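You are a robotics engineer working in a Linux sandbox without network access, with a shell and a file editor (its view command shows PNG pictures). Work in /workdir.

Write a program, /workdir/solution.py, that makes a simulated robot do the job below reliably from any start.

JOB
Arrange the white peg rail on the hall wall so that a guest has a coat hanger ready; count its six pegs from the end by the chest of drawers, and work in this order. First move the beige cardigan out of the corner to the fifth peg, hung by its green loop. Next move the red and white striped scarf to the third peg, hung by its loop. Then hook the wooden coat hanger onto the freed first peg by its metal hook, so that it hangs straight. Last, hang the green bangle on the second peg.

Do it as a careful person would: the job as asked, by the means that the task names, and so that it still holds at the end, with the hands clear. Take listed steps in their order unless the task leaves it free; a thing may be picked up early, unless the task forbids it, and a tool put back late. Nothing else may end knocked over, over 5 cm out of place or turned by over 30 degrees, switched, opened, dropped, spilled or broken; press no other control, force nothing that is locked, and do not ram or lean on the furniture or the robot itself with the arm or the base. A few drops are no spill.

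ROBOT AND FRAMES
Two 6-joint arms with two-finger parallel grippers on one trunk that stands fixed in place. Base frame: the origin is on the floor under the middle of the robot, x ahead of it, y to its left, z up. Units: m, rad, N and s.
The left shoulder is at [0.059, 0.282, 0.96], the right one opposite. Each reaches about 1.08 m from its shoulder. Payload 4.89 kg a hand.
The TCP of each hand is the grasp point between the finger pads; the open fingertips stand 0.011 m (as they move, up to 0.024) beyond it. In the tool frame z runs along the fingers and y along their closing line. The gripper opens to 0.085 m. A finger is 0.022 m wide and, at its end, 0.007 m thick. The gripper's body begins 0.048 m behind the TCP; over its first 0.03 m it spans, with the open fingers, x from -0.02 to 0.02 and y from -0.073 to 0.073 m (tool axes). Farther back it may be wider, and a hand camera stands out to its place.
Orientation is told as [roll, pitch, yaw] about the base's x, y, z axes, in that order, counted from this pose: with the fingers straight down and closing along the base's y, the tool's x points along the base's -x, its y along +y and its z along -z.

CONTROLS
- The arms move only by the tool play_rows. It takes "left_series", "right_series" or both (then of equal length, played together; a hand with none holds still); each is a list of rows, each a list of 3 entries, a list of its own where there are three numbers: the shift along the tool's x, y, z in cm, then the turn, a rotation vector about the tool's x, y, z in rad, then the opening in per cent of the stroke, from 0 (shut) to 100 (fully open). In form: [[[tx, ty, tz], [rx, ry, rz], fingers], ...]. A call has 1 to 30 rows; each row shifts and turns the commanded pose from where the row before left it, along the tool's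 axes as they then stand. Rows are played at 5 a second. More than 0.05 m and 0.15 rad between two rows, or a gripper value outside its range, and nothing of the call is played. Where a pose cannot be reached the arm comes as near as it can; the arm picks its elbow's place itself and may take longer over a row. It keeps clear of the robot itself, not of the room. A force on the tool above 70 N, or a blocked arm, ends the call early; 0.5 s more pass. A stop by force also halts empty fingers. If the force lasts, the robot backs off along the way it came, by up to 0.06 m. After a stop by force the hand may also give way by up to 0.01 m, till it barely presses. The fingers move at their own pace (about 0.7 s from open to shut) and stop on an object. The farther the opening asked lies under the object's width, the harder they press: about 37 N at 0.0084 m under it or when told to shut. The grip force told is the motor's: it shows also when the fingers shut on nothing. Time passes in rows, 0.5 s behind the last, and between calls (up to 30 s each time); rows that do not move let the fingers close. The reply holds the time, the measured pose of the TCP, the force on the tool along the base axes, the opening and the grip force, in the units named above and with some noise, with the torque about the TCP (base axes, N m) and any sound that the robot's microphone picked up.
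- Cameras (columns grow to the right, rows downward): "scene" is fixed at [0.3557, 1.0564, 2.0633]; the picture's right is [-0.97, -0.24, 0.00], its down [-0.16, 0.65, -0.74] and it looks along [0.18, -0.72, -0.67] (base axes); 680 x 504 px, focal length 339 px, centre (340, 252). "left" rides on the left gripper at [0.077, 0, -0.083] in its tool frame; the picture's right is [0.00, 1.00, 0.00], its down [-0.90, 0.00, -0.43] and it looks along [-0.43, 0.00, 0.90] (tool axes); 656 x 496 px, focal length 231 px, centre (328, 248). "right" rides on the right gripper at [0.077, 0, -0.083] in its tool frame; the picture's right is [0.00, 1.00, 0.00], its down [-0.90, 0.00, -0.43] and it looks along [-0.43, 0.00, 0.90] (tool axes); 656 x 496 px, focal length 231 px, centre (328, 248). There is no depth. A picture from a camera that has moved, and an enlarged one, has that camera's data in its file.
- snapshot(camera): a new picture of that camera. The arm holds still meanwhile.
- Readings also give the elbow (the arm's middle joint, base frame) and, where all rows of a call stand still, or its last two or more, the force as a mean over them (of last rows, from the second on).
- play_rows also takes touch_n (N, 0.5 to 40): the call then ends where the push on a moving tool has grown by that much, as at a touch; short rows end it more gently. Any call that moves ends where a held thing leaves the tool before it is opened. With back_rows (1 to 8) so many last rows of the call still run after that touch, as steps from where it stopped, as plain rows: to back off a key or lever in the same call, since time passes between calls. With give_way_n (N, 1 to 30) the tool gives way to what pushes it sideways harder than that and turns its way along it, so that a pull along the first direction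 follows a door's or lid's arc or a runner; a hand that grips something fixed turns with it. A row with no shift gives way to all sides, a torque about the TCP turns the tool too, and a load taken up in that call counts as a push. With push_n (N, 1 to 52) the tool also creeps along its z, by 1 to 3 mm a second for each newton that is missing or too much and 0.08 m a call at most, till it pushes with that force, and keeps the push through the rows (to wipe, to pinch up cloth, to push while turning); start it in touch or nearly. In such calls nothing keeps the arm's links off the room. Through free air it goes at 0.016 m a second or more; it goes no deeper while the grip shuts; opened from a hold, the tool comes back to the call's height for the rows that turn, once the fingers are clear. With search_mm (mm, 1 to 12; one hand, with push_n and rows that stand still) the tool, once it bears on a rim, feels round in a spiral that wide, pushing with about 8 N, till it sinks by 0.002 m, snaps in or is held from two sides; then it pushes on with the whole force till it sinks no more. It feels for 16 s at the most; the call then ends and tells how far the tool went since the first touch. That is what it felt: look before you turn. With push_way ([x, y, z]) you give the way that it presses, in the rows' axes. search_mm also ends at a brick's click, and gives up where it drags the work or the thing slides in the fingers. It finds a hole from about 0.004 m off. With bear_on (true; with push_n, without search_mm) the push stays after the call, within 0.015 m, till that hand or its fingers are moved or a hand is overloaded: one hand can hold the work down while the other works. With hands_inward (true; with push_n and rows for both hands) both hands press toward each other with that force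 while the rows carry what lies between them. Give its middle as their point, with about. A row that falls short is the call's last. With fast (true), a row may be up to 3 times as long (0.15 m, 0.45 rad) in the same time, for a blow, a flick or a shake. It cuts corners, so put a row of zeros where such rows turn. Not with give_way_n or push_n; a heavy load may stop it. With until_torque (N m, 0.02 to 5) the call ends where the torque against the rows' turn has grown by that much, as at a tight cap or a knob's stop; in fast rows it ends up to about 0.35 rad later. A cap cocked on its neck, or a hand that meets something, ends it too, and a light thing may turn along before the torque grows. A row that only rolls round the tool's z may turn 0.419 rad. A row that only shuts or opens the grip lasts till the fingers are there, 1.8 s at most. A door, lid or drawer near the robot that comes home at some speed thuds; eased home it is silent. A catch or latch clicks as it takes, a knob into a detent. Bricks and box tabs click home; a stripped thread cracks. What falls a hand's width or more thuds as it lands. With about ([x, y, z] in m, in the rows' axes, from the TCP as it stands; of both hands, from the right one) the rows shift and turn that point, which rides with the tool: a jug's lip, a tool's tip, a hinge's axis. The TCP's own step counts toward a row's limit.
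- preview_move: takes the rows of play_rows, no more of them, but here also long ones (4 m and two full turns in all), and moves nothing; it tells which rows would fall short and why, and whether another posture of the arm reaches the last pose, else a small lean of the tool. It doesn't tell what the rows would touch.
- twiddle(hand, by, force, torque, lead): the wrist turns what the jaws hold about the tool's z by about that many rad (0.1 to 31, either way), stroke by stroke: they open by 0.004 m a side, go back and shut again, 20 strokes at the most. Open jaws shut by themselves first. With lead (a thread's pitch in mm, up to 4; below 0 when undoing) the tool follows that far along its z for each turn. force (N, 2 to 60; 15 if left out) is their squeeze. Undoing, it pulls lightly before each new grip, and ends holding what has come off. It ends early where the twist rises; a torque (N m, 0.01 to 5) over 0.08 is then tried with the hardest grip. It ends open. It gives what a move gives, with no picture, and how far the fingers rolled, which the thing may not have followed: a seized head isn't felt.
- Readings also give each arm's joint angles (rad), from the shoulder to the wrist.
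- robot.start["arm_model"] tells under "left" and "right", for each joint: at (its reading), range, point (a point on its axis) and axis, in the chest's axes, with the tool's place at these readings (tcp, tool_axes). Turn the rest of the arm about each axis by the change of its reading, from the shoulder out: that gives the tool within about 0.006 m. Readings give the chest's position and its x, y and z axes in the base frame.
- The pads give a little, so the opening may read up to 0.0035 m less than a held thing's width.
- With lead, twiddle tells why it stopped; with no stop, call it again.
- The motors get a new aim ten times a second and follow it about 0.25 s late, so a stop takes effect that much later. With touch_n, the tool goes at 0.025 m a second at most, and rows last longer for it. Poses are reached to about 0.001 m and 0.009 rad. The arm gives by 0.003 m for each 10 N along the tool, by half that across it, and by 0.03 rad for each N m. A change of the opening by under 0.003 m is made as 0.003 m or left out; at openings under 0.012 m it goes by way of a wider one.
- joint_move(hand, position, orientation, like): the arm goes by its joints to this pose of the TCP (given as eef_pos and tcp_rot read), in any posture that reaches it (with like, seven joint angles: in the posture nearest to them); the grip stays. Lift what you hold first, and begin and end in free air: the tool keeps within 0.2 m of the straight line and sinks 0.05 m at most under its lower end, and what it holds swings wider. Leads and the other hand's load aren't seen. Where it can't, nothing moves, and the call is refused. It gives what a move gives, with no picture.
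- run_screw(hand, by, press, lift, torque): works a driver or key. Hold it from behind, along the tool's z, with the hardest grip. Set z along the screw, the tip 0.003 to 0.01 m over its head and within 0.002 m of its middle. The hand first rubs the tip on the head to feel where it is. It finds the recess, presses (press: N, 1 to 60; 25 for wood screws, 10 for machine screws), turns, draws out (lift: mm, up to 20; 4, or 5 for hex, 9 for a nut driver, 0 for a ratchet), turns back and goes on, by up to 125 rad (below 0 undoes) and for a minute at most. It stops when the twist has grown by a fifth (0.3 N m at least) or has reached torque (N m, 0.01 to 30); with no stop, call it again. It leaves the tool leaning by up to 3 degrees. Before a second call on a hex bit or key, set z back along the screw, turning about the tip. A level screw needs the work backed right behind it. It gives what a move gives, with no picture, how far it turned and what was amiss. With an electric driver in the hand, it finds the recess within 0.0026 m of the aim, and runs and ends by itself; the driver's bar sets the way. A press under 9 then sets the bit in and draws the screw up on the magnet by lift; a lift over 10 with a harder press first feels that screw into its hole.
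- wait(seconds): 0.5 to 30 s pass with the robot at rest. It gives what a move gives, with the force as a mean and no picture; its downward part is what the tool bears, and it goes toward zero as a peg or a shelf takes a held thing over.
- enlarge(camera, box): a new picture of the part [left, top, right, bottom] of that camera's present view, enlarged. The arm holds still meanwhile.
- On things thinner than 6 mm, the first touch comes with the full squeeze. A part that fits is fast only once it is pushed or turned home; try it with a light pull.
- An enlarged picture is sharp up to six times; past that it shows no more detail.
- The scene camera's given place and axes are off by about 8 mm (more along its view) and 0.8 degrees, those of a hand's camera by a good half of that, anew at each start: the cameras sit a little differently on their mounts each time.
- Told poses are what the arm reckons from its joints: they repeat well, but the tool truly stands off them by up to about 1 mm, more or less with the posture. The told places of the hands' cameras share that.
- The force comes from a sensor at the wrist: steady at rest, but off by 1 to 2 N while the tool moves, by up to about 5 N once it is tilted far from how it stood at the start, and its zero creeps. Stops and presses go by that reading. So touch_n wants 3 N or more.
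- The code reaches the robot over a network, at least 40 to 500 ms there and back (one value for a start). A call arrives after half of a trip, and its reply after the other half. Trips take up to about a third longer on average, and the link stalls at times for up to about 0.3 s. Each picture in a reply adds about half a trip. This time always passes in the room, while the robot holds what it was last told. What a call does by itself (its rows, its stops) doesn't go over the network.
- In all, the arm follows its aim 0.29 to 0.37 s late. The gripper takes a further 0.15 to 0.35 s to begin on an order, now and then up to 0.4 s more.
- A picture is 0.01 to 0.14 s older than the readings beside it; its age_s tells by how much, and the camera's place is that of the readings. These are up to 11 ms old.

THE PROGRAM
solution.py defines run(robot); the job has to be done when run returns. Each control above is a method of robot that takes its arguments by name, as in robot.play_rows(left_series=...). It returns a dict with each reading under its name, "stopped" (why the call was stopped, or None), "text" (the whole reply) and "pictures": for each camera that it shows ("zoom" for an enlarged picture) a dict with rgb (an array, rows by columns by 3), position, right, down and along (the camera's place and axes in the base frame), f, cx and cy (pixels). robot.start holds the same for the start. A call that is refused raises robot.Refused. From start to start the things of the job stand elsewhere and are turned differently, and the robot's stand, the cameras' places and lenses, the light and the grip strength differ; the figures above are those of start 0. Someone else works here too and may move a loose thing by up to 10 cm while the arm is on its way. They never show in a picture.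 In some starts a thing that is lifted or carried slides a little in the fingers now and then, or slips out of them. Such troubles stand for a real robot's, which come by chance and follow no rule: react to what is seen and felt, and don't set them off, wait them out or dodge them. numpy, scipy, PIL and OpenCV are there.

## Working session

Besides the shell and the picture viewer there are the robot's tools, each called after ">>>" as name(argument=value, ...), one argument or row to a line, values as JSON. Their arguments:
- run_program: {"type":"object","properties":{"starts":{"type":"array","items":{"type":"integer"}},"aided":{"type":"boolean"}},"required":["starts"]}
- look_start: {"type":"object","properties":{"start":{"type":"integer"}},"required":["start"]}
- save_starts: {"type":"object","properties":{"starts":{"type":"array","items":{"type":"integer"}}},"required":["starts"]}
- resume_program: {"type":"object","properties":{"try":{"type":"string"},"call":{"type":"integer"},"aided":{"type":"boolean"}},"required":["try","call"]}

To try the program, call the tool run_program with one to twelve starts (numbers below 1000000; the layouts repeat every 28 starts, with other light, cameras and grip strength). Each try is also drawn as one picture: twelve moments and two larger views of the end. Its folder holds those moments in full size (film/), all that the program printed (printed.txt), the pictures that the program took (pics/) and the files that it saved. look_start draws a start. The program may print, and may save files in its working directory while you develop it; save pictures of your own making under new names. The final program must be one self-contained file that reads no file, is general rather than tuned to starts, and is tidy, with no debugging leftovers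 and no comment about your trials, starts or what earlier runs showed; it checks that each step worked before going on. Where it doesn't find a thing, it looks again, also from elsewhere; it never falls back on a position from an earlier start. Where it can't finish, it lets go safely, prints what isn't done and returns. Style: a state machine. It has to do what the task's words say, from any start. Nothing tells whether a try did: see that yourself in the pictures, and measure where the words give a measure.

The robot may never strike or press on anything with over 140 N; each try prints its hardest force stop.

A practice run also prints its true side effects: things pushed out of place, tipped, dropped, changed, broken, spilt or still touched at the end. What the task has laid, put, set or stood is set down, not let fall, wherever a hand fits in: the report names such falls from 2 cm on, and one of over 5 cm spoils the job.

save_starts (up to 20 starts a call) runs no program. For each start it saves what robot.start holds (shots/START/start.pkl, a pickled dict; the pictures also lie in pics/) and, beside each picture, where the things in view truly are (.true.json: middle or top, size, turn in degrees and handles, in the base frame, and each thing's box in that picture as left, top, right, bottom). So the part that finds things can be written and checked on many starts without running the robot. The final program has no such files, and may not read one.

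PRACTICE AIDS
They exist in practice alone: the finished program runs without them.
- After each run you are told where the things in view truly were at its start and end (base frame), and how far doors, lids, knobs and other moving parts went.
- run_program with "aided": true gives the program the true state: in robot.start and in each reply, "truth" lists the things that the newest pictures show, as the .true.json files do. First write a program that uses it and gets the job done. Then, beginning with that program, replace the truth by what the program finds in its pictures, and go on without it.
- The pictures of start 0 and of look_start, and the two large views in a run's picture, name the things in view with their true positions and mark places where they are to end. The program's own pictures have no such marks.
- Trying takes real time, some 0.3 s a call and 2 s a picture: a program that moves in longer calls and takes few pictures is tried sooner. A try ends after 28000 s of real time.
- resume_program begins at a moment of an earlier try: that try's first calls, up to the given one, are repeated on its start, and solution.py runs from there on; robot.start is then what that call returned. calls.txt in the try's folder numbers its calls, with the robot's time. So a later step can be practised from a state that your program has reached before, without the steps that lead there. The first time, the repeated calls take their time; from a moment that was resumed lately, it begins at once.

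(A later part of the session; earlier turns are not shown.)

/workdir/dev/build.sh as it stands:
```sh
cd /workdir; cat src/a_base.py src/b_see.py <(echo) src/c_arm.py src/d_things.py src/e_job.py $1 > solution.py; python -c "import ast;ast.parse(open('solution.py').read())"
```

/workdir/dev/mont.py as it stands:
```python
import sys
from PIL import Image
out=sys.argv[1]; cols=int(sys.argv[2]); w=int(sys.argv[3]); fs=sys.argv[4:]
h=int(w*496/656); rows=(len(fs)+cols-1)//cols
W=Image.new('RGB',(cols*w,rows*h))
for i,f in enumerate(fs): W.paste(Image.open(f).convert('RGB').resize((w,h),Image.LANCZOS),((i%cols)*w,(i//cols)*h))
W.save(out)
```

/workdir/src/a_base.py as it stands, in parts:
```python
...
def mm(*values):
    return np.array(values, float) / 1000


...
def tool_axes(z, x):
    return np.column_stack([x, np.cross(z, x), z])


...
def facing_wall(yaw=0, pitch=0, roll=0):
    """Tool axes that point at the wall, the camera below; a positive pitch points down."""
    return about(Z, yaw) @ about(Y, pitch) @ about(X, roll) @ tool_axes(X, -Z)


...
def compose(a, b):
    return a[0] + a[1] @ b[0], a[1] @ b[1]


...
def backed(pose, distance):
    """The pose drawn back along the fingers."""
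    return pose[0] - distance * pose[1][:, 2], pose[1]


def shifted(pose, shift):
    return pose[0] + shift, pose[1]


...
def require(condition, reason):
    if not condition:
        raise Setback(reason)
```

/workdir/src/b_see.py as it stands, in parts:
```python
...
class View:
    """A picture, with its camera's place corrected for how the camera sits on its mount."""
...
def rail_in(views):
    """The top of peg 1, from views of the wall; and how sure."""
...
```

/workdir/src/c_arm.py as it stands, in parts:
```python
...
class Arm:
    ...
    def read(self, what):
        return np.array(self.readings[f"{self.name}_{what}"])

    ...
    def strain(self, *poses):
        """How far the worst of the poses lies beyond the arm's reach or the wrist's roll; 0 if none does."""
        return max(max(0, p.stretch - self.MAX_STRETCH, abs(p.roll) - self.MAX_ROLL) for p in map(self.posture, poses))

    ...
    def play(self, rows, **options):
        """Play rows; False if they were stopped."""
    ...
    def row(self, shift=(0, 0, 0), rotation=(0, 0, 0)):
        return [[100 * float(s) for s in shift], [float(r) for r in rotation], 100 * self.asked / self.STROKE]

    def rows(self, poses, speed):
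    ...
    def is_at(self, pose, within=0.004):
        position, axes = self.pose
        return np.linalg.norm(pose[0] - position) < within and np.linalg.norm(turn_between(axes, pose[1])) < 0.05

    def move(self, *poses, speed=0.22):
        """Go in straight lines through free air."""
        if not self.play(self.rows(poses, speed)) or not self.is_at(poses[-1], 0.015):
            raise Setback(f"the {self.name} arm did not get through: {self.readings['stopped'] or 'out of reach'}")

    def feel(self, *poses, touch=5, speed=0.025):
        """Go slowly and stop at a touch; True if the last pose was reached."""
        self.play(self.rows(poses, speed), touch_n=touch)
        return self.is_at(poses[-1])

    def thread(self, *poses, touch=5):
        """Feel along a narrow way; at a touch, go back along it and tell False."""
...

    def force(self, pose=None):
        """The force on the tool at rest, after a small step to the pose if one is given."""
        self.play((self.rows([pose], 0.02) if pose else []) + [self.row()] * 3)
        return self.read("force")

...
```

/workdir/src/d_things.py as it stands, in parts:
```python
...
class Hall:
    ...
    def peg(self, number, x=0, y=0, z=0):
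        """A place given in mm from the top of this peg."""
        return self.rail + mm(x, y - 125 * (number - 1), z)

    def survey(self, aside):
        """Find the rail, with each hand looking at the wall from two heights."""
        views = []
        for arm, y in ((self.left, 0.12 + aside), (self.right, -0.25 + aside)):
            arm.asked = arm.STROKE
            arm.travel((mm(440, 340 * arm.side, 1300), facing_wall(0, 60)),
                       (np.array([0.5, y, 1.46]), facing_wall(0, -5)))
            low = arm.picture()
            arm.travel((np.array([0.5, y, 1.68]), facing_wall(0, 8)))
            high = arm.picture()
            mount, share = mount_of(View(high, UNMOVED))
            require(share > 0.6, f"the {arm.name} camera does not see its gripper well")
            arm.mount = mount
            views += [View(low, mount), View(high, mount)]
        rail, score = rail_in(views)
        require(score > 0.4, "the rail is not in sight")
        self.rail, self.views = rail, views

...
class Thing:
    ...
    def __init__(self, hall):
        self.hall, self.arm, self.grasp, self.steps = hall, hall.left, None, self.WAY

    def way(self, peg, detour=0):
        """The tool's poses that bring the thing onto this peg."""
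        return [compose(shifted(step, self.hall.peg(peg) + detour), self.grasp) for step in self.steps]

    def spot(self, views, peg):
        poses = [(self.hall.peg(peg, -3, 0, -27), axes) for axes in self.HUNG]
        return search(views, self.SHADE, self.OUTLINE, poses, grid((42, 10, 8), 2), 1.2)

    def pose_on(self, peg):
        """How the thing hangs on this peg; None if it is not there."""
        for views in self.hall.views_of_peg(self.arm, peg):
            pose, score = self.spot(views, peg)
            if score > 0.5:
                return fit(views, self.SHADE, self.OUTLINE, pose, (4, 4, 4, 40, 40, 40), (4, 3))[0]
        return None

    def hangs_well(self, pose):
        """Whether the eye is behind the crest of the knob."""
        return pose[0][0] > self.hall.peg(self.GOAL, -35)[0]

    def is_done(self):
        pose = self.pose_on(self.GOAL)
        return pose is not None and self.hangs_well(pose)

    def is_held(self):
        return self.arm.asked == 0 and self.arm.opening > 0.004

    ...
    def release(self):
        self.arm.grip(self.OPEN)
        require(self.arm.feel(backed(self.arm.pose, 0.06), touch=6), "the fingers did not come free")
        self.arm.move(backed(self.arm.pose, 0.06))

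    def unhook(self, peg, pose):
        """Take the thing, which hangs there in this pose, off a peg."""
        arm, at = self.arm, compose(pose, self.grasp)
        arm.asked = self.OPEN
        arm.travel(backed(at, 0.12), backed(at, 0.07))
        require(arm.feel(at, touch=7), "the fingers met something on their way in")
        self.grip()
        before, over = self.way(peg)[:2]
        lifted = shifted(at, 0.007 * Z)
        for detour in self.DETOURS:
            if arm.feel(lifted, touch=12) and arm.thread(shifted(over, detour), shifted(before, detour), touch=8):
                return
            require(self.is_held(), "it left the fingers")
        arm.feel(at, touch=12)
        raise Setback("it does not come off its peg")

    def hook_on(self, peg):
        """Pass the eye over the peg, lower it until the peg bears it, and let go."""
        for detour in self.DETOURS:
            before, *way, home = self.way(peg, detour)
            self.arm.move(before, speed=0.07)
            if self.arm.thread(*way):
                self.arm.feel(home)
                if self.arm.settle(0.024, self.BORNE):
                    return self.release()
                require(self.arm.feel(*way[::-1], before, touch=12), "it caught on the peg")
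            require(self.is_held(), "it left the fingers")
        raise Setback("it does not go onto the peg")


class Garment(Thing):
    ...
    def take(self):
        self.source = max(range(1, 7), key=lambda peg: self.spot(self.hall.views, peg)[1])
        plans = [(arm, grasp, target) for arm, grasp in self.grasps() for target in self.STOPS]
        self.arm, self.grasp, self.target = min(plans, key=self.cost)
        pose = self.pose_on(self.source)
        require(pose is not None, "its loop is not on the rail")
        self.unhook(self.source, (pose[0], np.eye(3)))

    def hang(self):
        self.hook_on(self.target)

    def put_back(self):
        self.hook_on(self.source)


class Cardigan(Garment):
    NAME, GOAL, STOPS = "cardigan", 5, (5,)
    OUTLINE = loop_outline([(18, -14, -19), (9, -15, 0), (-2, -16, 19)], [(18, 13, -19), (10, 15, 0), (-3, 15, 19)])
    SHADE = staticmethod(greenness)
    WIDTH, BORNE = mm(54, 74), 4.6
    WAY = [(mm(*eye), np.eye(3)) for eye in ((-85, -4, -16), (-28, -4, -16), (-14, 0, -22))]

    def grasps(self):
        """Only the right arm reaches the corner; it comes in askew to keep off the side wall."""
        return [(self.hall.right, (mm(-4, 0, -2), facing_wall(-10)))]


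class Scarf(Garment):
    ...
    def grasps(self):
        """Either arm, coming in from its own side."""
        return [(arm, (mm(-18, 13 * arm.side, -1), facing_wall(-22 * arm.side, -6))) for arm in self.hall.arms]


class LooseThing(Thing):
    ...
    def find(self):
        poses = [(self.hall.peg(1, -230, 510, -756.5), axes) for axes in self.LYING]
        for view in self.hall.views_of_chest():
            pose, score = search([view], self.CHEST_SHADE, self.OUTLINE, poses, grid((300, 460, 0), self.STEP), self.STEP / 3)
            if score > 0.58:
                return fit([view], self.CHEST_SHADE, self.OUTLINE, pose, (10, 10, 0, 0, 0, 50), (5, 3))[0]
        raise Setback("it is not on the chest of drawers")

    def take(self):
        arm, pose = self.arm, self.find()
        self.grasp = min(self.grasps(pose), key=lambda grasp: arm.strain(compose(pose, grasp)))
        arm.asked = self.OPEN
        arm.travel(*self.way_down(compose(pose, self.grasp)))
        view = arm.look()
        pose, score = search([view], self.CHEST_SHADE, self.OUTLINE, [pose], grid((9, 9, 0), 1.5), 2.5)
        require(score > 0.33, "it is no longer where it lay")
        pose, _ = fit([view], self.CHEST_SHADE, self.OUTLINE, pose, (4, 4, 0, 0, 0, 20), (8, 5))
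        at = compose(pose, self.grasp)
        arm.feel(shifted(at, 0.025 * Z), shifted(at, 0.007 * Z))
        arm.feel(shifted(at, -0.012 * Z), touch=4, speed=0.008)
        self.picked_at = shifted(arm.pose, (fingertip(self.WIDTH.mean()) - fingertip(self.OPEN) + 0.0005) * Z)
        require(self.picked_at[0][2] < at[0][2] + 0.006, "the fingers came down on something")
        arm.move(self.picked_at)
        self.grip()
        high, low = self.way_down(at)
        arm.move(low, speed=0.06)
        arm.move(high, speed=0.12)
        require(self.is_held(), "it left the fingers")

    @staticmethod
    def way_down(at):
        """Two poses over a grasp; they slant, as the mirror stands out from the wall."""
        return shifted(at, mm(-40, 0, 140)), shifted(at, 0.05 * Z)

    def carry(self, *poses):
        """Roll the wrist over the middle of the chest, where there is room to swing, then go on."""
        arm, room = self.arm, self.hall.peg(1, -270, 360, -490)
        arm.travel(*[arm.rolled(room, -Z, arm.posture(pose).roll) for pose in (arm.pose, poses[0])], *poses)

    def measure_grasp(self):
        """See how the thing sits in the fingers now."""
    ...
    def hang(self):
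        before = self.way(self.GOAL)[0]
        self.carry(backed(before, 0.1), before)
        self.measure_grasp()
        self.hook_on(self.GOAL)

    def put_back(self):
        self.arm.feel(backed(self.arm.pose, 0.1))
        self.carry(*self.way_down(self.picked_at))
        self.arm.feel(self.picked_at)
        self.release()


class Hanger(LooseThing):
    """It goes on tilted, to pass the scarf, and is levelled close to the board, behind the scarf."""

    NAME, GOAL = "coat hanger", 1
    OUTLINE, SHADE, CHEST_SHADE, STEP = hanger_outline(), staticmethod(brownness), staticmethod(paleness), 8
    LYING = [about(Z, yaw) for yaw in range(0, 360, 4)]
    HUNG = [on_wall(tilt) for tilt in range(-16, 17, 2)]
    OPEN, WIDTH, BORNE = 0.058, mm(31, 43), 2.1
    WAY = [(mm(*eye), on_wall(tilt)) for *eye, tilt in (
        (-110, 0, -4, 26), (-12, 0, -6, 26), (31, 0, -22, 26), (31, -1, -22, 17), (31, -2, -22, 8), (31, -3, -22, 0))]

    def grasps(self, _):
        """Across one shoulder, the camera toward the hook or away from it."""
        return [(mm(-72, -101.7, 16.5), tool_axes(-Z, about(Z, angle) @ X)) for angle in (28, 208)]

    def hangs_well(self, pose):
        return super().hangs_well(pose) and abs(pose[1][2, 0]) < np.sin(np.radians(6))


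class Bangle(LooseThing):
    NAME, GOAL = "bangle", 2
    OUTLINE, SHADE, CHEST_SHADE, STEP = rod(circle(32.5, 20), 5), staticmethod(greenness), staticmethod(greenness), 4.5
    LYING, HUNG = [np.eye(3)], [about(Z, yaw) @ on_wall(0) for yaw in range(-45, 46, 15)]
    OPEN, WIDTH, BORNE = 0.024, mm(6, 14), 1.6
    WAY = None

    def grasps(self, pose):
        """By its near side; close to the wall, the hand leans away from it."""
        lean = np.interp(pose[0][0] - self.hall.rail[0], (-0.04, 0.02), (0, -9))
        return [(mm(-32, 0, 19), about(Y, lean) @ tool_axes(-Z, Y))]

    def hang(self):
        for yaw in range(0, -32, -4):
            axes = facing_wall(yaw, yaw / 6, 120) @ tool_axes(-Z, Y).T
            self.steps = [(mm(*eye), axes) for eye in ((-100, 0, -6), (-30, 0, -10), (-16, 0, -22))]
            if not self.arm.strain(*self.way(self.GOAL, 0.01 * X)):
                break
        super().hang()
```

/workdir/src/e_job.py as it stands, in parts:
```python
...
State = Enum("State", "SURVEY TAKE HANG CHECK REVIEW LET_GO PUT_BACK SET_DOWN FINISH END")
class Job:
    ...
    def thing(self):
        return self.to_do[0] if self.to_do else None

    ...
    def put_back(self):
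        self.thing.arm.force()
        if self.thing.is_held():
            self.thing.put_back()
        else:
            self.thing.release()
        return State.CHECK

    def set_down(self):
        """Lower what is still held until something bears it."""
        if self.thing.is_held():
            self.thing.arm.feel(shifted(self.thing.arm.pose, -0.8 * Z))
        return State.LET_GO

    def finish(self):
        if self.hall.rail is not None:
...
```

>>> run_program(
  starts=[0,14],
  aided=true,
)

```text
start 0: the program ran to its end; ended at 283 s after 150 calls; force stops 0; side effects: bangle tipped; picture: runs/027_start0/film.png
truly, at the start (base frame, m): cardigan middle [0.701, -0.56, 1.118], turned 86.0 degrees; fifth peg rail hook top [0.746, -0.408, 1.563], turned -90.0 degrees; scarf middle [0.733, 0.082, 1.116], turned -90.0 degrees; third peg rail hook top [0.746, -0.158, 1.563], turned -90.0 degrees; wooden hanger middle [0.482, 0.591, 0.807], turned -174.0 degrees; left peg rail hook top [0.746, 0.092, 1.563], turned -90.0 degrees; bangle middle [0.625, 0.269, 0.806], turned -104.0 degrees; second peg rail hook top [0.746, -0.033, 1.563], turned -90.0 degrees
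truly, at the end (base frame, m): cardigan middle [0.703, -0.432, 1.114], turned 86.0 degrees; fifth peg rail hook top [0.746, -0.408, 1.563], turned -90.0 degrees; scarf middle [0.731, -0.165, 1.115], turned -90.0 degrees; third peg rail hook top [0.746, -0.158, 1.563], turned -90.0 degrees; wooden hanger middle [0.774, 0.093, 1.447], turned -90.0 degrees; left peg rail hook top [0.746, 0.092, 1.563], turned -90.0 degrees; bangle middle [0.733, -0.032, 1.531], turned -97.0 degrees; second peg rail hook top [0.746, -0.033, 1.563], turned -90.0 degrees
truly, parts that move: speaker key slides from 0 (shut) to 4 (open) mm: -0 at the start, -0 to -0 on the way, -0 at the end; play key slides from 0 (shut) to 4 (open) mm: -0 at the start, -0 to -0 on the way, -0 at the end; erase key slides from 0 (shut) to 4 (open) mm: -0 at the start, -0 to -0 on the way, -0 at the end; phone three key slides from 0 (shut) to 4 (open) mm: -0 at the start, -0 to -0 on the way, -0 at the end; phone six key slides from 0 (shut) to 4 (open) mm: -0 at the start, -0 to -0 on the way, -0 at the end; phone nine key slides from 0 (shut) to 4 (open) mm: -0 at the start, -0 to -0 on the way, -0 at the end; phone pound key slides from 0 (shut) to 4 (open) mm: -0 at the start, -0 to -0 on the way, -0 at the end
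HANG cardigan: the fingers did not come free
TAKE bangle: the fingers did not get a good grip

start 14: the program ran to its end; ended at 297 s after 150 calls; force stops 0; side effects: bangle tipped; picture: runs/027_start14/film.png
truly, at the start (base frame, m): cardigan middle [0.851, -0.61, 1.118], turned 86.0 degrees; fifth peg rail hook top [0.896, -0.457, 1.563], turned -90.0 degrees; scarf middle [0.883, 0.032, 1.116], turned -90.0 degrees; third peg rail hook top [0.896, -0.207, 1.563], turned -90.0 degrees; wooden hanger middle [0.583, 0.406, 0.807], turned 94.0 degrees; left peg rail hook top [0.896, 0.043, 1.563], turned -90.0 degrees; bangle middle [0.785, 0.499, 0.806], turned 46.0 degrees; second peg rail hook top [0.896, -0.082, 1.563], turned -90.0 degrees
truly, at the end (base frame, m): cardigan middle [0.853, -0.481, 1.115], turned 87.0 degrees; fifth peg rail hook top [0.896, -0.457, 1.563], turned -90.0 degrees; scarf middle [0.882, -0.216, 1.116], turned -90.0 degrees; third peg rail hook top [0.896, -0.207, 1.563], turned -90.0 degrees; wooden hanger middle [0.923, 0.042, 1.448], turned -90.0 degrees; left peg rail hook top [0.896, 0.043, 1.563], turned -90.0 degrees; bangle middle [0.862, -0.084, 1.539], turned 109.0 degrees; second peg rail hook top [0.896, -0.082, 1.563], turned -90.0 degrees
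TAKE bangle: it is not on the chest of drawers
LET_GO bangle: the left arm did not get through: out of reach
LET_GO bangle: the fingers did not come free
LET_GO bangle: the fingers did not come free
LET_GO bangle: the fingers did not come free
LET_GO bangle: the fingers did not come free
LET_GO bangle: the fingers did not come free
Not done: the bangle does not hang on peg 2.
```

```bash
cd /workdir; cat > dev/sl.sh <<'E'
# show log: dir from to
sed -E 's/ +/ /g; s/\[ /[/g; s/\. / /g; s/\.\]/]/g; s/STOP .{0,20}/STOP /' runs/$1/log.txt | awk -v a=$2 -v b=$3 '/^[0-9]/{n=$1} n>=a&&n<=b' | grep -v -e picture -e 'travel<views' -e 'travel<park' | cut -c1-190
E
bash dev/sl.sh 027_start0 8 36; echo; bash dev/sl.sh 027_start0 36 999 | grep -e search -e fit -e slide -e 'grip<grip'
```

```text
 search mount_of<survey<_s 0.99
 fit mount_of<survey<_s 0.98
 search rail_in<survey<_s 0.64 [748 94 1564] [0 0 0] 
 fit rail_in<survey<_s 0.70 [744.5 92.8 1563.9] [0 0 0] | true [701 -560 1118] 86.0 93 h920
RAIL [-1.5 0.3 0.9]
 search spot<take 0.22 [-24.5 10.3 -22.1] [0 0 -15] 
 search spot<take 0.08 [37.5 -128.7 -18.1] [0 0 15] 
 search spot<take 0.09 [-36.5 -259.7 -28.1] [0 0 -15] 
 search spot<take 0.09 [-18.5 -368.7 -18.1] [0 0 -15] 
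 search spot<take 0.07 [-0.5 -505.7 -18.1] [0 0 15] 
 search spot<take 0.38 [-20.5 -628.7 -34.1] [0 0 0] 
 search spot<pose_on<take 0.89 [-22.5 -626.7 -34.1] [0 0 0] 
 fit pose_on<take<take 0.90 [-26.4 -625.9 -28 ] [-1.2 2.3 1.8] | true [-45 -652.5 -445 ] 86.0 93 h920
14 29s r move<travel<unhook [-98.3 -613.5 -30.8] F [0.1 -1.1 -2.7] op 85.1 | true [-45 -652.5 -445 ] 86.0 93 h920 
15 33s r feel<unhook<take [-30.8 -625.9 -29.4] F [-1 -0.8 -2.6] op 85.1 | true [-45 -652.5 -445 ] 86.0 93 h920 
16 35s r grip<grip<unhook [-31.1 -625.9 -29.4] F [-1 -0.9 -2.7] op 64.0 | true [-45 -652.5 -445 ] 86.0 93 h920 
17 36s r feel<unhook<take [-30.3 -625.5 -23.4] F [-0.5 -1.1 -7.7] op 64.0 | true [-45 -651.5 -439 ] 86.0 93 h920 
18 37s r feel<thread<unhook [-33.2 -628.9 -16.7] F [0 -0.4 -7.6] op 64.0 | true [-50 -652.5 -432 ] 86.0 93 h920 
19 40s r feel<thread<unhook [-90.7 -628.5 -17.7] F [0.5 -0.2 -7 ] op 64.0 | true [-103 -652.5 -433 ] 86.0 92 h920 
20 42s r move<hook_on<hang [-90 -503 -16.9] F [-0.3 -0.5 -6.8] op 64.0 | true [-104 -516.5 -432 ] 86.0 93 h918 
21 45s r feel<thread<hook_on [-34.4 -503.1 -17.3] F [-0.6 -1.1 -6.7] op 64.0 | true [-46 -527.5 -433 ] 86.0 93 h919 
22 47s r feel<hook_on<hang [-20.4 -500.3 -22.2] F [-2.9 -1.8 -6.3] op 64.0 | true [-44 -523.5 -438 ] 86.0 93 h920 
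23 48s r force<settle<hook_on [-20.4 -500.1 -22.4] F [-2.5 -1.7 -6.1] op 64.0 | true [-44 -523.5 -438 ] 86.0 93 h920 
24 50s r force<settle [-20.6 -499.5 -23.8] F [-2.7 -1.6 -5.4] op 64.0 | true [-43 -523.5 -439 ] 86.0 93 h920 
25 51s r force<settle [-19.8 -500.7 -27.3] F [-2.5 -1 -5.3] op 64.0 | true [-43 -523.5 -443 ] 86.0 94 h920 
26 52s r force<settle [-19.6 -500.5 -28 ] F [-0.3 -1.5 -6.5] op 64.0 | true [-43 -524.5 -444 ] 86.0 94 h920 
27 54s r force<settle [-20.4 -500.4 -30.5] F [0.1 -1.3 -6.3] op 64.0 | true [-43 -522.5 -446 ] 86.0 94 h920 
28 55s r force<settle [-20.2 -500.4 -32.5] F [-0.1 -0.6 -6.1] op 64.0 | true [-43 -522.5 -448 ] 86.0 94 h920 
29 57s r force<settle [-20.1 -499.8 -32.6] F [2.2 -0.4 -3.1] op 64.0 | true [-44 -523.5 -448 ] 86.0 94 h920 
30 58s r force<settle [-20 -499.7 -32.5] F [7.9 0 9.1] op 64.0 | true [-44 -524.5 -448 ] 86.0 94 h920 
31 61s r grip<release<hook_on [-19.6 -500.1 -32.5] F [0.3 -0.9 -2.3] op 84.8 | true [-43 -524.5 -449 ] 86.0 94 h920 
32 64s r feel<release<hook_on [-79.5 -489.8 -37.3] F [0.7 -0.7 -2.8] op 84.8 | true [-43 -524.5 -449 ] 86.0 94 h920 
33 65s r force<put_back [-79.7 -489.8 -37 ] F [0.5 -0.9 -2.7] op 84.8 | true [-43 -524.5 -449 ] 86.0 94 h920 
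34 66s r grip<release<put_back [-79.7 -489.8 -37 ] F [0.4 -0.6 -3 ] op 84.8 | true [-43 -524.5 -449 ] 86.0 94 h920 
35 69s r feel<release<put_back [-139 -479.7 -37.6] F [0.5 -0.7 -2.4] op 84.8 | true [-43 -524.5 -449 ] 86.0 94 h920 
36 70s r move<release<put_back [-198.2 -468.7 -37.8] F [0.8 -1.2 -2.6] op 84.8 | true [-43 -524.5 -449 ] 86.0 94 h920 

 search spot<pose_on<is_done 0.86 [-10.5 -499.7 -34.1] [0 0 0] 
 fit pose_on<is_done<check 0.90 [-13.4 -499 -32.1] [-1.1 3.6 2.3] | true [-43 -524.5 -449 ] 86.0 94 h920
 search spot<take 0.95 [-14.5 0.3 -30.1] [0 0 0] 
 search spot<take 0.12 [27.5 -132.7 -34.1] [0 0 15] 
 search spot<take 0.14 [-6.5 -239.7 -18.1] [0 0 0] 
 search spot<take 0.14 [31.5 -382.7 -20.1] [0 0 -15] 
 search spot<take 0.12 [37.5 -505.7 -34.1] [0 0 15] 
 search spot<take 0.08 [17.5 -614.7 -28.1] [0 0 15] 
 search spot<pose_on<take 0.98 [-14.5 0.3 -28.1] [0 0 0] 
 fit pose_on<take<take 0.89 [-12.8 0.8 -23.8] [-0.3 2.1 -2.2] | true [-13 -10.5 -447 ] -90.0 103 h906
48 87s l grip<grip<unhook [-30.3 14.4 -25.6] F [1.1 -0.7 2.5] op 58.2 | true [-13 -6.5 -448 ] -90.0 103 h906 
 search spot<pose_on<is_done 0.98 [-18.5 -245.7 -32.1] [0 0 0] 
 fit pose_on<is_done<check 0.88 [-15.7 -245 -25.3] [-1 1.2 -2.6] | true [-15 -257.5 -448 ] -90.0 104 h905
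 search find<take<take 0.92 [-247.5 414.3 -755.6] [0 0 -172] 
 fit find<take<take 0.79 [-252.6 411.6 -755.6] [0 0 -173.5] | true [-264 498.5 -756 ] -174.0 0 h14
 search take<take 0.58 [-254.1 413.1 -755.6] [0 0 -173.5] 
 fit take<take 0.58 [-251.5 411.7 -755.6] [0 0 -173.1] | true [-264 498.5 -756 ] -174.0 0 h14
73 137s l grip<grip<take [-192.1 521.4 -739 ] F [-0.1 0 -0.5] op 37.1 | true [-263 497.5 -756 ] -174.0 0 h14 
 search measure_grasp<_m<hang 0.39 [-125.4 107.6 -64.1] [-90.3 -1.8 -89.8] 
 fit measure_grasp<_m<hang 0.50 [-125.3 108.8 -62.9] [-90.9 -2 -89.8] | true [-108 35.5 -84 ] -90.0 90 h404
 slide [0.8 -1.3 0 ] [-0.7 0 -0.2] middle [-109 37.5 -81.1] | true [-108 35.5 -84 ] -90.0 90 h404
 search spot<pose_on<is_done 0.75 [29.5 2.3 -28.1] [90 2 -90] 
 fit pose_on<is_done<check 0.81 [29.5 -3.5 -27.2] [88.8 3 -89 ] | true [28 0.5 -116 ] -90.0 90 h252
 search find<take<take 0.98 [-119 177.3 -755.6] [0 0 0] 
 fit find<take<take 0.70 [-120.2 176.8 -755.6] [0 0 -0] | true [-121 176.5 -757 ] -104.0 0 h12
 search take<take 0.94 [-120.2 176.8 -755.6] [0 0 -0] 
 fit take<take 0.53 [-122.1 177 -755.6] [0 0 -0] | true [-121 176.5 -757 ] -104.0 0 h12
104 204s l grip<grip<take [-153.7 177.6 -737.8] F [0 0.1 -0.3] op 0.0 | true [-45 199.5 -757 ] -103.0 0 h12 
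 search find<take<take 0.97 [-42.5 199.8 -755.6] [0 0 0] 
 fit find<take<take 0.85 [-44.2 200.3 -755.6] [0 0 -0] | true [-45 199.5 -757 ] -103.0 0 h12
 search take<take 0.94 [-44.2 198.8 -755.6] [0 0 -0] 
 fit take<take 0.53 [-42.8 200.9 -755.6] [0 0 -0] | true [-45 199.5 -757 ] -103.0 0 h12
115 226s l grip<grip<take [-74.4 201 -737.4] F [-0.2 -0.1 -0.5] op 8.0 | true [-42 199.5 -757 ] -103.0 0 h12 
 search measure_grasp<_m<hang 0.76 [-123 -104.8 -30.6] [89.6 -29.9 90.3] 
 fit measure_grasp<_m<hang 0.62 [-123.3 -104 -31.7] [86.8 -29.7 92.1] | true [-102 -123.5 -5 ] -89.0 90 h105
 slide [2.2 -1.4 -2.3] [-1.9 1.6 -0.1] middle [-105.5 -119.7 -3.1] | true [-102 -123.5 -5 ] -89.0 90 h105
 search spot<pose_on<is_done 0.79 [-16.5 -122.7 -30.1] [90 0 -105] 
 fit pose_on<is_done<check 0.54 [-15.9 -123.8 -29.6] [88.9 0 -99.1] | true [-13 -124.5 -32 ] -97.0 83 h105
 search spot<pose_on<is_done 0.82 [-10.5 -499.7 -34.1] [0 0 0] 
 fit pose_on<is_done<review 0.90 [-13.8 -498.8 -31.5] [-0.9 3.8 2.2] 
 search spot<pose_on<is_done 0.98 [-18.5 -245.7 -32.1] [0 0 0] 
 fit pose_on<is_done<review 0.86 [-15.1 -245.8 -25.6] [-0.9 1.2 -2.6] 
 search spot<pose_on<is_done 0.75 [29.5 2.3 -28.1] [90 2 -90] 
 fit pose_on<is_done<review 0.77 [28.6 -3.1 -27.2] [89.1 2.9 -89.2] 
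```

```bash
cd /workdir; bash dev/sl.sh 027_start14 96 142
```

```text
 search spot<pose_on<is_done 0.73 [27.1 -2.2 -27.4] [90 4 -90] 
 fit pose_on<is_done<check 0.81 [30.3 -1.4 -27 ] [88.9 3.3 -90.2] | true [27 -0.5 -115 ] -90.0 90 h259
 search find<take<take 0.96 [-108.4 455.8 -754.9] [0 0 0] 
 fit find<take<take 0.88 [-109.6 458.2 -754.9] [0 0 0] | true [-111 456.5 -757 ] 46.0 0 h12
99 207s l move<travel<take [-140.4 457.5 -685.2] F [-0.4 0 0.2] op 23.9 | true [-111 456.5 -757 ] 46.0 0 h12 
 search take<take 0.94 [-109.6 456.7 -754.9] [0 0 0] 
 fit take<take 0.55 [-109.3 455.4 -754.9] [0 0 -0.1] | true [-111 456.5 -757 ] 46.0 0 h12
101 210s l feel<take<take [-141.6 456.3 -729.4] F [-0.1 0.5 -0.1] op 23.9 | true [-111 456.5 -757 ] 46.0 0 h12 
102 212s l feel<take<take [-141.2 455.4 -739.3] F [0.5 0.5 0.1] op 23.9 | true [-111 456.5 -757 ] 46.0 0 h12 STOP eft hand): the force on the tool changed by as muc 
103 213s l move<take<take [-142.1 455.3 -738.2] F [0.4 0.4 -0.1] op 23.9 | true [-111 456.5 -757 ] 46.0 0 h12 
104 215s l grip<grip<take [-142.1 455.3 -738.2] F [0.4 0.4 -0.1] op 9.6 | true [-110 455.5 -757 ] 44.0 0 h12 
105 216s l move<take<take [-141.2 455.4 -685.6] F [0.1 0.4 -0.9] op 9.6 | true [-109 455.5 -706 ] 44.0 0 h13 
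106 218s l move<take<take [-182.3 456.1 -596.8] F [0.6 0.4 -0.7] op 9.6 | true [-150 456.5 -616 ] 44.0 0 h12 
107 225s l move<travel<carry [-110.3 -104.2 -33 ] F [2.1 -1 0.5] op 8.4 | true [-103 -126.5 -4 ] 109.0 95 h80 
 search measure_grasp<_m<hang 0.60 [-111.3 -101.7 -32.2] [86.2 -30.3 61.3] 
 fit measure_grasp<_m<hang 0.47 [-110.2 -101.3 -32.5] [87.6 -29.8 58.8] | true [-103 -126.5 -4 ] 109.0 95 h80
 slide [2.6 -0.8 -1.2] [0.2 -5.1 -0.6] middle [-103.5 -124.4 -4 ] | true [-103 -126.5 -4 ] 109.0 95 h80
109 227s l move<hook_on<hang [-105.6 -106.2 -34.6] F [2.3 -1.2 0.5] op 8.1 | true [-98 -127.5 -5 ] 138.0 97 h78 
110 230s l feel<thread<hook_on [-41.5 -105.1 -38.8] F [2.1 -1 0.2] op 8.1 | true [-34 -126.5 -9 ] 141.0 98 h78 
111 233s l feel<thread<hook_on [-106.1 -106.8 -34.6] F [2.5 -1.2 0.4] op 8.1 | true [-98 -128.5 -5 ] 139.0 97 h78 
112 234s l move<hook_on<hang [-110.8 -105.4 -29.6] F [2.2 -0.9 0.1] op 8.1 | true [-103 -127.5 0 ] 139.0 97 h77 
113 238s l feel<thread<hook_on [-45.8 -105 -32.5] F [2.1 -1.6 0.4] op 8.1 | true [-38 -126.5 -3 ] 139.0 98 h78 
114 241s l feel<thread<hook_on [-111.1 -106.5 -30.8] F [2.4 -0.9 0.2] op 8.1 | true [-103 -128.5 -1 ] 142.0 97 h78 
115 242s l move<hook_on<hang [-107.2 -105 -37.5] F [2.4 -1.5 0.9] op 8.1 | true [-99 -126.5 -8 ] 139.0 98 h77 
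116 246s l feel<thread<hook_on [-38.8 -105.6 -44.4] F [2.4 -1.3 0.4] op 8.1 | true [-31 -127.5 -14 ] 140.0 97 h77 
117 247s l feel<hook_on<hang [-38.9 -105.7 -44.3] F [2.2 -1.3 0.5] op 8.1 | true [-31 -127.5 -14 ] 140.0 97 h78 
118 248s l force<settle<hook_on [-38.9 -105.7 -44.3] F [2 -1.4 0.6] op 8.1 | true [-31 -127.5 -14 ] 140.0 97 h78 
119 250s l force<settle [-38.6 -105.8 -45.9] F [1.6 -1.2 0.6] op 8.1 | true [-31 -127.5 -16 ] 140.0 97 h78 
120 251s l force<settle [-39.4 -105.8 -48.2] F [2.2 -1.6 0.8] op 8.1 | true [-31 -127.5 -18 ] 140.0 97 h77 
121 253s l force<settle [-38.4 -105.8 -50.3] F [2.3 -1.2 0.6] op 8.1 | true [-30 -127.5 -20 ] 140.0 97 h77 
122 254s l force<settle [-39.2 -106.1 -52.5] F [2.3 -1.3 0.5] op 8.1 | true [-31 -127.5 -23 ] 140.0 97 h77 
123 256s l force<settle [-39.1 -105.4 -53.3] F [1.7 -1.2 4.2] op 8.1 | true [-31 -126.5 -24 ] 138.0 98 h79 
124 257s l grip<release<hook_on [-38.9 -105.7 -54.1] F [2.1 -1.4 0.9] op 23.9 | true [-34 -126.5 -24 ] 109.0 95 h81 
125 261s l feel<release<hook_on [-93.4 -81.8 -61.9] F [2.3 -1.3 0.8] op 23.9 | true [-34 -126.5 -24 ] 109.0 95 h81 
126 262s l move<release<hook_on [-147.7 -57.8 -69.9] F [2.7 -1.5 0.6] op 23.9 | true [-34 -126.5 -24 ] 109.0 95 h81 
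 search spot<pose_on<is_done 0.78 [-44.9 -119.2 -23.4] [90 0 -120] 
 fit pose_on<is_done<check 0.56 [-42.9 -119.1 -23.2] [92.6 0.1 -124.1] | true [-34 -126.5 -24 ] 109.0 95 h81
 search find<take<take 0.45 [-238.9 941.8 -754.9] [0 0 0] 
 search find<take<take 0.35 [-157.9 100.3 -754.9] [0 0 0] 
 search find<take<take 0.41 [-238.9 932.8 -754.9] [0 0 0] 
137 279s l grip<release<let_go [-279.1 600.2 -359 ] F [0.5 0.3 -0.6] op 23.9 | true [-34 -126.5 -24 ] 109.0 95 h81 
138 282s l feel<release<let_go [-265.1 599.6 -301.2] F [0.2 0.4 -1 ] op 23.9 | true [-34 -126.5 -24 ] 109.0 95 h81 
139 283s l move<release<let_go [-256.7 600.9 -267.3] F [0.3 -0.2 -0.3] op 23.9 | true [-34 -126.5 -24 ] 109.0 95 h81 
140 284s l grip<release<let_go [-257.2 600.6 -267 ] F [0.2 0.2 -0.2] op 23.9 | true [-34 -126.5 -24 ] 109.0 95 h81 
141 285s l feel<release<let_go [-257.2 599.4 -265 ] F [-0.1 0.3 -0.6] op 23.9 | true [-34 -126.5 -24 ] 109.0 95 h81 
142 286s l grip<release<let_go [-257.2 599.5 -265.3] F [-0.1 0.2 -0.5] op 23.9 | true [-34 -126.5 -24 ] 109.0 95 h81 
```

```bash
cd /workdir; bash dev/sl.sh 027_start0 69 104 | grep -v -e search -e fit | cut -c1-150; python dev/mont.py pics/a.png 1 1100 runs/027_start0/film.png
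```

```text
70 132s l feel<take<take [-191.1 521.5 -732.3] F [0.2 0 0.1] op 57.9 | true [-264 498.5 -756 ] -174.0 0 h14 
71 134s l feel<take<take [-191.9 521.6 -743 ] F [-0.1 0 0.4] op 57.9 | true [-264 498.5 -756 ] -174.0 0 h14 STOP ft hand): the force on the tool chang
72 135s l move<take<take [-192 521.3 -739.1] F [0 0.5 -0.3] op 57.9 | true [-264 498.5 -756 ] -174.0 0 h14 
73 137s l grip<grip<take [-192.1 521.4 -739 ] F [-0.1 0 -0.5] op 37.1 | true [-263 497.5 -756 ] -174.0 0 h14 
74 138s l move<take<take [-192.1 521.3 -689.5] F [0 0.3 -1.4] op 37.1 | true [-264 497.5 -707 ] -173.0 0 h15 
75 140s l move<take<take [-232.1 521.7 -598.8] F [0.2 0.2 -2.4] op 37.1 | true [-304 498.5 -615 ] -174.0 0 h17 
77 150s l move<travel<carry [-125.4 109.6 -64.2] F [1.8 -1 2.4] op 37.1 | true [-108 35.5 -84 ] -90.0 90 h404 
 slide [0.8 -1.3 0 ] [-0.7 0 -0.2] middle [-109 37.5 -81.1] | true [-108 35.5 -84 ] -90.0 90 h404
79 151s l move<hook_on<hang [-129 109.6 -64.2] F [2 -1.2 2.7] op 37.1 | true [-112 35.5 -83 ] -89.0 91 h404 
80 155s l feel<thread<hook_on [-30.7 109.5 -67 ] F [2 -1.1 2.1] op 37.1 | true [-13 35.5 -86 ] -90.0 91 h403 
81 158s l feel<thread<hook_on [12.4 110 -82.5] F [2 -0.7 2.7] op 37.1 | true [30 36.5 -101 ] -89.0 91 h403 
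82 161s l feel<thread<hook_on [13.4 98.4 -99.2] F [2.3 -0.8 2.5] op 37.1 | true [31 22.5 -107 ] -90.0 91 h353 
83 164s l feel<thread<hook_on [11.8 84.5 -113 ] F [2.1 -1.1 2.3] op 37.1 | true [29 8.5 -109 ] -90.0 91 h296 
84 166s l feel<hook_on<hang [13 69.1 -124.4] F [1.4 -0.5 3 ] op 37.1 | true [29 -5.5 -109 ] -90.0 91 h233 
85 167s l force<settle<hook_on [13 69.3 -124.2] F [1.8 -0.5 2.9] op 37.1 | true [29 -5.5 -109 ] -90.0 91 h234 
86 169s l force<settle [12.6 69 -126.8] F [1.9 -1.2 2.5] op 37.1 | true [30 -5.5 -112 ] -90.0 91 h233 
87 170s l force<settle [13.8 69.4 -128.1] F [1.8 -1.4 2.6] op 37.1 | true [31 -5.5 -113 ] -90.0 91 h234 
88 172s l force<settle [12.8 69.2 -130.3] F [2.2 -1.1 2.9] op 37.1 | true [29 -5.5 -115 ] -90.0 91 h234 
89 173s l force<settle [12.5 69 -131.5] F [2.7 -1.4 6.5] op 37.1 | true [29 -5.5 -116 ] -90.0 91 h235 
90 175s l grip<release<hook_on [12.4 69 -132.3] F [1.5 -0.9 4 ] op 57.9 | true [28 0.5 -116 ] -90.0 90 h254 
91 178s l feel<release<hook_on [-47.1 69.1 -132.8] F [2.3 -0.7 4.2] op 57.9 | true [28 0.5 -116 ] -90.0 90 h252 
92 179s l move<release<hook_on [-106.5 69 -133.6] F [2.6 -0.7 3.6] op 57.9 | true [28 0.5 -116 ] -90.0 90 h252 
99 196s l move<travel<take [-151.1 178.4 -688.4] F [-0.4 0.3 0.1] op 24.0 | true [-121 176.5 -757 ] -104.0 0 h12 
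101 199s l feel<take<take [-154 177.5 -729.4] F [-0.2 0 0.1] op 24.0 | true [-45 199.5 -757 ] -103.0 0 h12 
102 201s l feel<take<take [-153.5 177.5 -738.5] F [0.6 0.1 0.3] op 24.0 | true [-45 199.5 -757 ] -103.0 0 h12 STOP ft hand): the force on the tool cha
103 202s l move<take<take [-153.7 177.6 -737.9] F [0 0.2 0 ] op 24.0 | true [-45 199.5 -757 ] -103.0 0 h12 
104 204s l grip<grip<take [-153.7 177.6 -737.8] F [0 0.1 -0.3] op 0.0 | true [-45 199.5 -757 ] -103.0 0 h12 
```

View /workdir/pics/a.png

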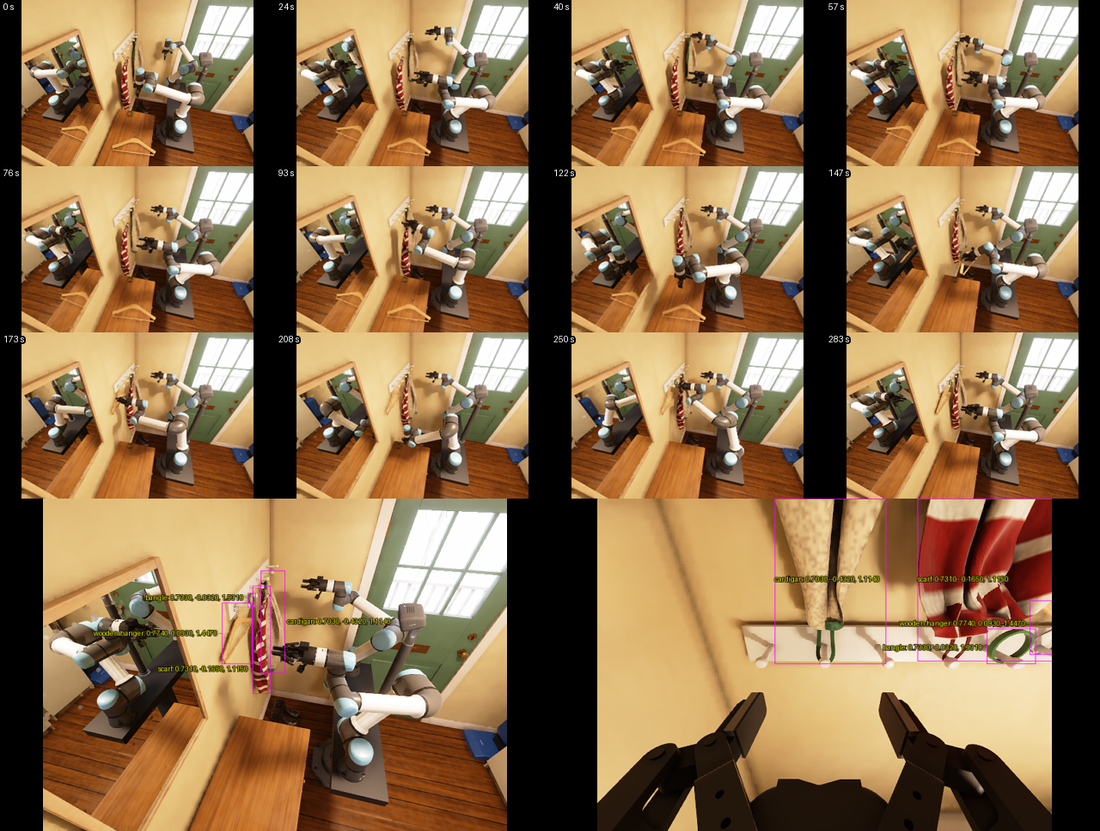

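```bash
cd /workdir; cat > dev/ed.py <<'E'
def ed(f,*pairs):
    s=open('/workdir/src/'+f).read()
    for a,b in zip(pairs[::2],pairs[1::2]):
        assert s.count(a)==1,(s.count(a),a)
        s=s.replace(a,b)
    open('/workdir/src/'+f,'w').write(s)
E
python - <<'E'
exec(open('/workdir/dev/ed.py').read())
s=open('src/c_arm.py').read()
s=s[:s.index("    def force(self")]+'''    def force(self, lower=0):
        """The force on the tool at rest, after a small step down."""
        self.play([self.row(-lower * Z @ self.pose[1])] + [self.row()] * 3)
        return self.read("force")

    def settle(self, borne):
        """Lower what is held in small steps until something takes this much force off the hand; else False."""
        free = self.force()
        return any((self.force(lower=0.0015) - free)[2] > borne for _ in range(15))
'''
open('src/c_arm.py','w').write(s)
ed('c_arm.py','''        self.play(self.rows(poses, speed), touch_n=touch)
        return self.is_at(poses[-1])
''','''        untouched = self.play(self.rows(poses, speed), touch_n=touch)
        return self.is_at(poses[-1], 0.008 if untouched else 0.003)

    def withdraw(self, distance):
        require(self.feel(backed(self.pose, distance), touch=6) or not self.readings["stopped"],
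                f"the {self.name} hand is caught")
''')
ed('d_things.py',
'''            views += [View(low, mount), View(high, mount)]
        rail, score = rail_in(views)
''','''            views.append([View(low, mount), View(high, mount)])
        rail, score = rail_in(views[0] + views[1])
''',
'''        self.hall, self.arm, self.grasp, self.steps = hall, hall.left, None, self.WAY
''','''        self.hall, self.arm = hall, hall.left
        self.grasp = None  # the tool's pose, measured from the thing
        self.hung = None  # the pose in which it was last seen on its own peg
''',
"for step in self.steps]","for step in self.WAY]",
'''    def hangs_well(self, pose):
        """Whether the eye is behind the crest of the knob."""
        return pose[0][0] > self.hall.peg(self.GOAL, -35)[0]

    def is_done(self):
        pose = self.pose_on(self.GOAL)
        return pose is not None and self.hangs_well(pose)
''','''    def is_done(self):
        self.hung = self.pose_on(self.GOAL)
        return self.hung is not None
''',
'''        require(self.arm.feel(backed(self.arm.pose, 0.06), touch=6), "the fingers did not come free")
        self.arm.move(backed(self.arm.pose, 0.06))
''','''        self.arm.withdraw(0.11)
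''',
'''        before, over = self.way(peg)[:2]
        lifted = shifted(at, 0.007 * Z)
        for detour in self.DETOURS:
            if arm.feel(lifted, touch=12) and arm.thread(shifted(over, detour), shifted(before, detour), touch=8):
''','''        for detour in self.DETOURS:
            if arm.feel(shifted(at, 0.007 * Z), touch=12) and arm.thread(*self.way(peg, detour)[-2::-1], touch=7):
''',
"self.arm.settle(0.024, self.BORNE)","self.arm.settle(self.BORNE)",
"key=lambda peg: self.spot(self.hall.views, peg)[1])","key=lambda peg: max(self.spot(pair, peg)[1] for pair in self.hall.views))",
'''    def put_back(self):
        self.hook_on(self.source)
''','''    def put_back(self):
        self.hook_on(self.source)

    def is_done(self):
        """The loop has to lie behind the crest of the knob."""
        return super().is_done() and self.hung[0][0] > self.hall.rail[0] - 0.037
''',
"mm(54, 74), 4.6","mm(54, 74), 3.6",
'''        arm, pose = self.arm, self.find()
        self.grasp = min(self.grasps(pose), key=lambda grasp: arm.strain(compose(pose, grasp)))
        arm.asked = self.OPEN
''','''        pose = self.hung or self.find()
        self.grasp = min(self.grasps(pose), key=lambda grasp: self.arm.strain(compose(pose, grasp)))
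        if self.hung:
            self.unhook(self.GOAL, pose)
        else:
            self.pick(pose)

    def pick(self, pose):
        """Look again from close by, feel for the chest's top, and grip just above it."""
        arm = self.arm
        arm.asked = self.OPEN
''',
'''        high, low = self.way_down(at)
        arm.move(low, speed=0.06)
        arm.move(high, speed=0.12)
        require(self.is_held(), "it left the fingers")
''','',
'''        before = self.way(self.GOAL)[0]
        self.carry(backed(before, 0.1), before)
        self.measure_grasp()
''','''        if not self.hung:
            before = self.way(self.GOAL)[0]
            self.arm.move(*self.way_down(self.picked_at)[::-1], speed=0.07)
            self.carry(backed(before, 0.1), before)
        self.measure_grasp()
''',
'''        self.arm.feel(backed(self.arm.pose, 0.1))
''','',
"(31, -1, -22, 17), (31, -2, -22, 8), (31, -3, -22, 0))","(31, 1, -22, 17), (31, 2, -22, 8), (31, 2, -22, 0))",
'''    def hangs_well(self, pose):
        return super().hangs_well(pose) and abs(pose[1][2, 0]) < np.sin(np.radians(6))
''','''    def is_done(self):
        """Its bar has to be level."""
        return super().is_done() and abs(self.hung[1][2, 0]) < np.sin(np.radians(5))
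''',
'''    WAY = None
''','''    WAY = [(mm(*eye), facing_wall(-26, -5, 120) @ tool_axes(-Z, Y).T)
           for eye in ((-100, 0, -10), (-38, 0, -12), (-16, 0, -24))]
''')
s=open('src/d_things.py').read()
s=s[:s.index("\n    def hang(self):\n        for yaw")]
open('src/d_things.py','w').write(s)
ed('e_job.py','''        if self.thing.is_held():
            self.thing.put_back()
''','''        if self.thing.is_held():
            self.thing.arm.withdraw(0.08)
            self.thing.put_back()
''','''-0.8 * Z))
        return State.LET_GO
''','''-0.8 * Z))
        self.thing.release()
        return State.CHECK
''')
E
cat > dev/sm.py <<'E'
import sys,glob,re
num=r'-?\d+\.?\d*'
for d in sorted(sum((glob.glob(f'/workdir/runs/{a}*') for a in sys.argv[1:]),[])):
    o=[]; last=None; peak=0
    for l in open(d+'/log.txt'):
        v=[[float(x) for x in re.findall(num,b)] for b in re.findall(r'\[([^\]]*)\]',l)]; w=l.split(); I=lambda a:','.join(f'{x:.0f}' for x in a)
        if w[0]=='RAIL': o.append('R'+I(v[0]))
        elif w[0]=='search' and ('pose_on' in w[1] or w[1].startswith(('find','pick','measure'))):
            if 'review' not in l: o.append({'s':'','f':'f','p':'p','m':'m'}[w[1][0]]+w[2][1:])
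        elif w[0]=='fit' and 'pose_on' in w[1] and 'review' not in w[1]: p=v[0]; o.append(f"({p[0]:.0f},{(p[1]+62)%125-62:.0f},{p[2]:.0f}"+(f" t{v[1][1]:.1f} {w[-1]}" if p[1]>-60 and 'is_done' in w[1] else '')+')')
        elif w[0]=='slide': o.append(f'slide[{I(v[0])} {I(v[1])}]'+(f'e[{I([a-b for a,b in zip(v[2],v[3])])}]' if len(v)>3 else ''))
        elif len(w)>3 and w[3].startswith('grip<grip'): o.append('G'+w[w.index('op')+1])
        elif len(w)>3 and w[3].startswith('force<settle'):
            if 'hook_on' in w[3]: f0=v[1]; z0=v[0][2]
            last=f'S{z0-v[0][2]:.0f}/{v[1][2]-f0[2]:.0f}N'
        elif last: o.append(last); last=None
        if 'STOP' in l and 'feel<pick' not in l: o.append(f'STOP@{w[0]}:{w[3]}')
    print(d.split('/')[-1],' '.join(o))
E
bash dev/build.sh dev/log.py
```

```text
(no output)
```

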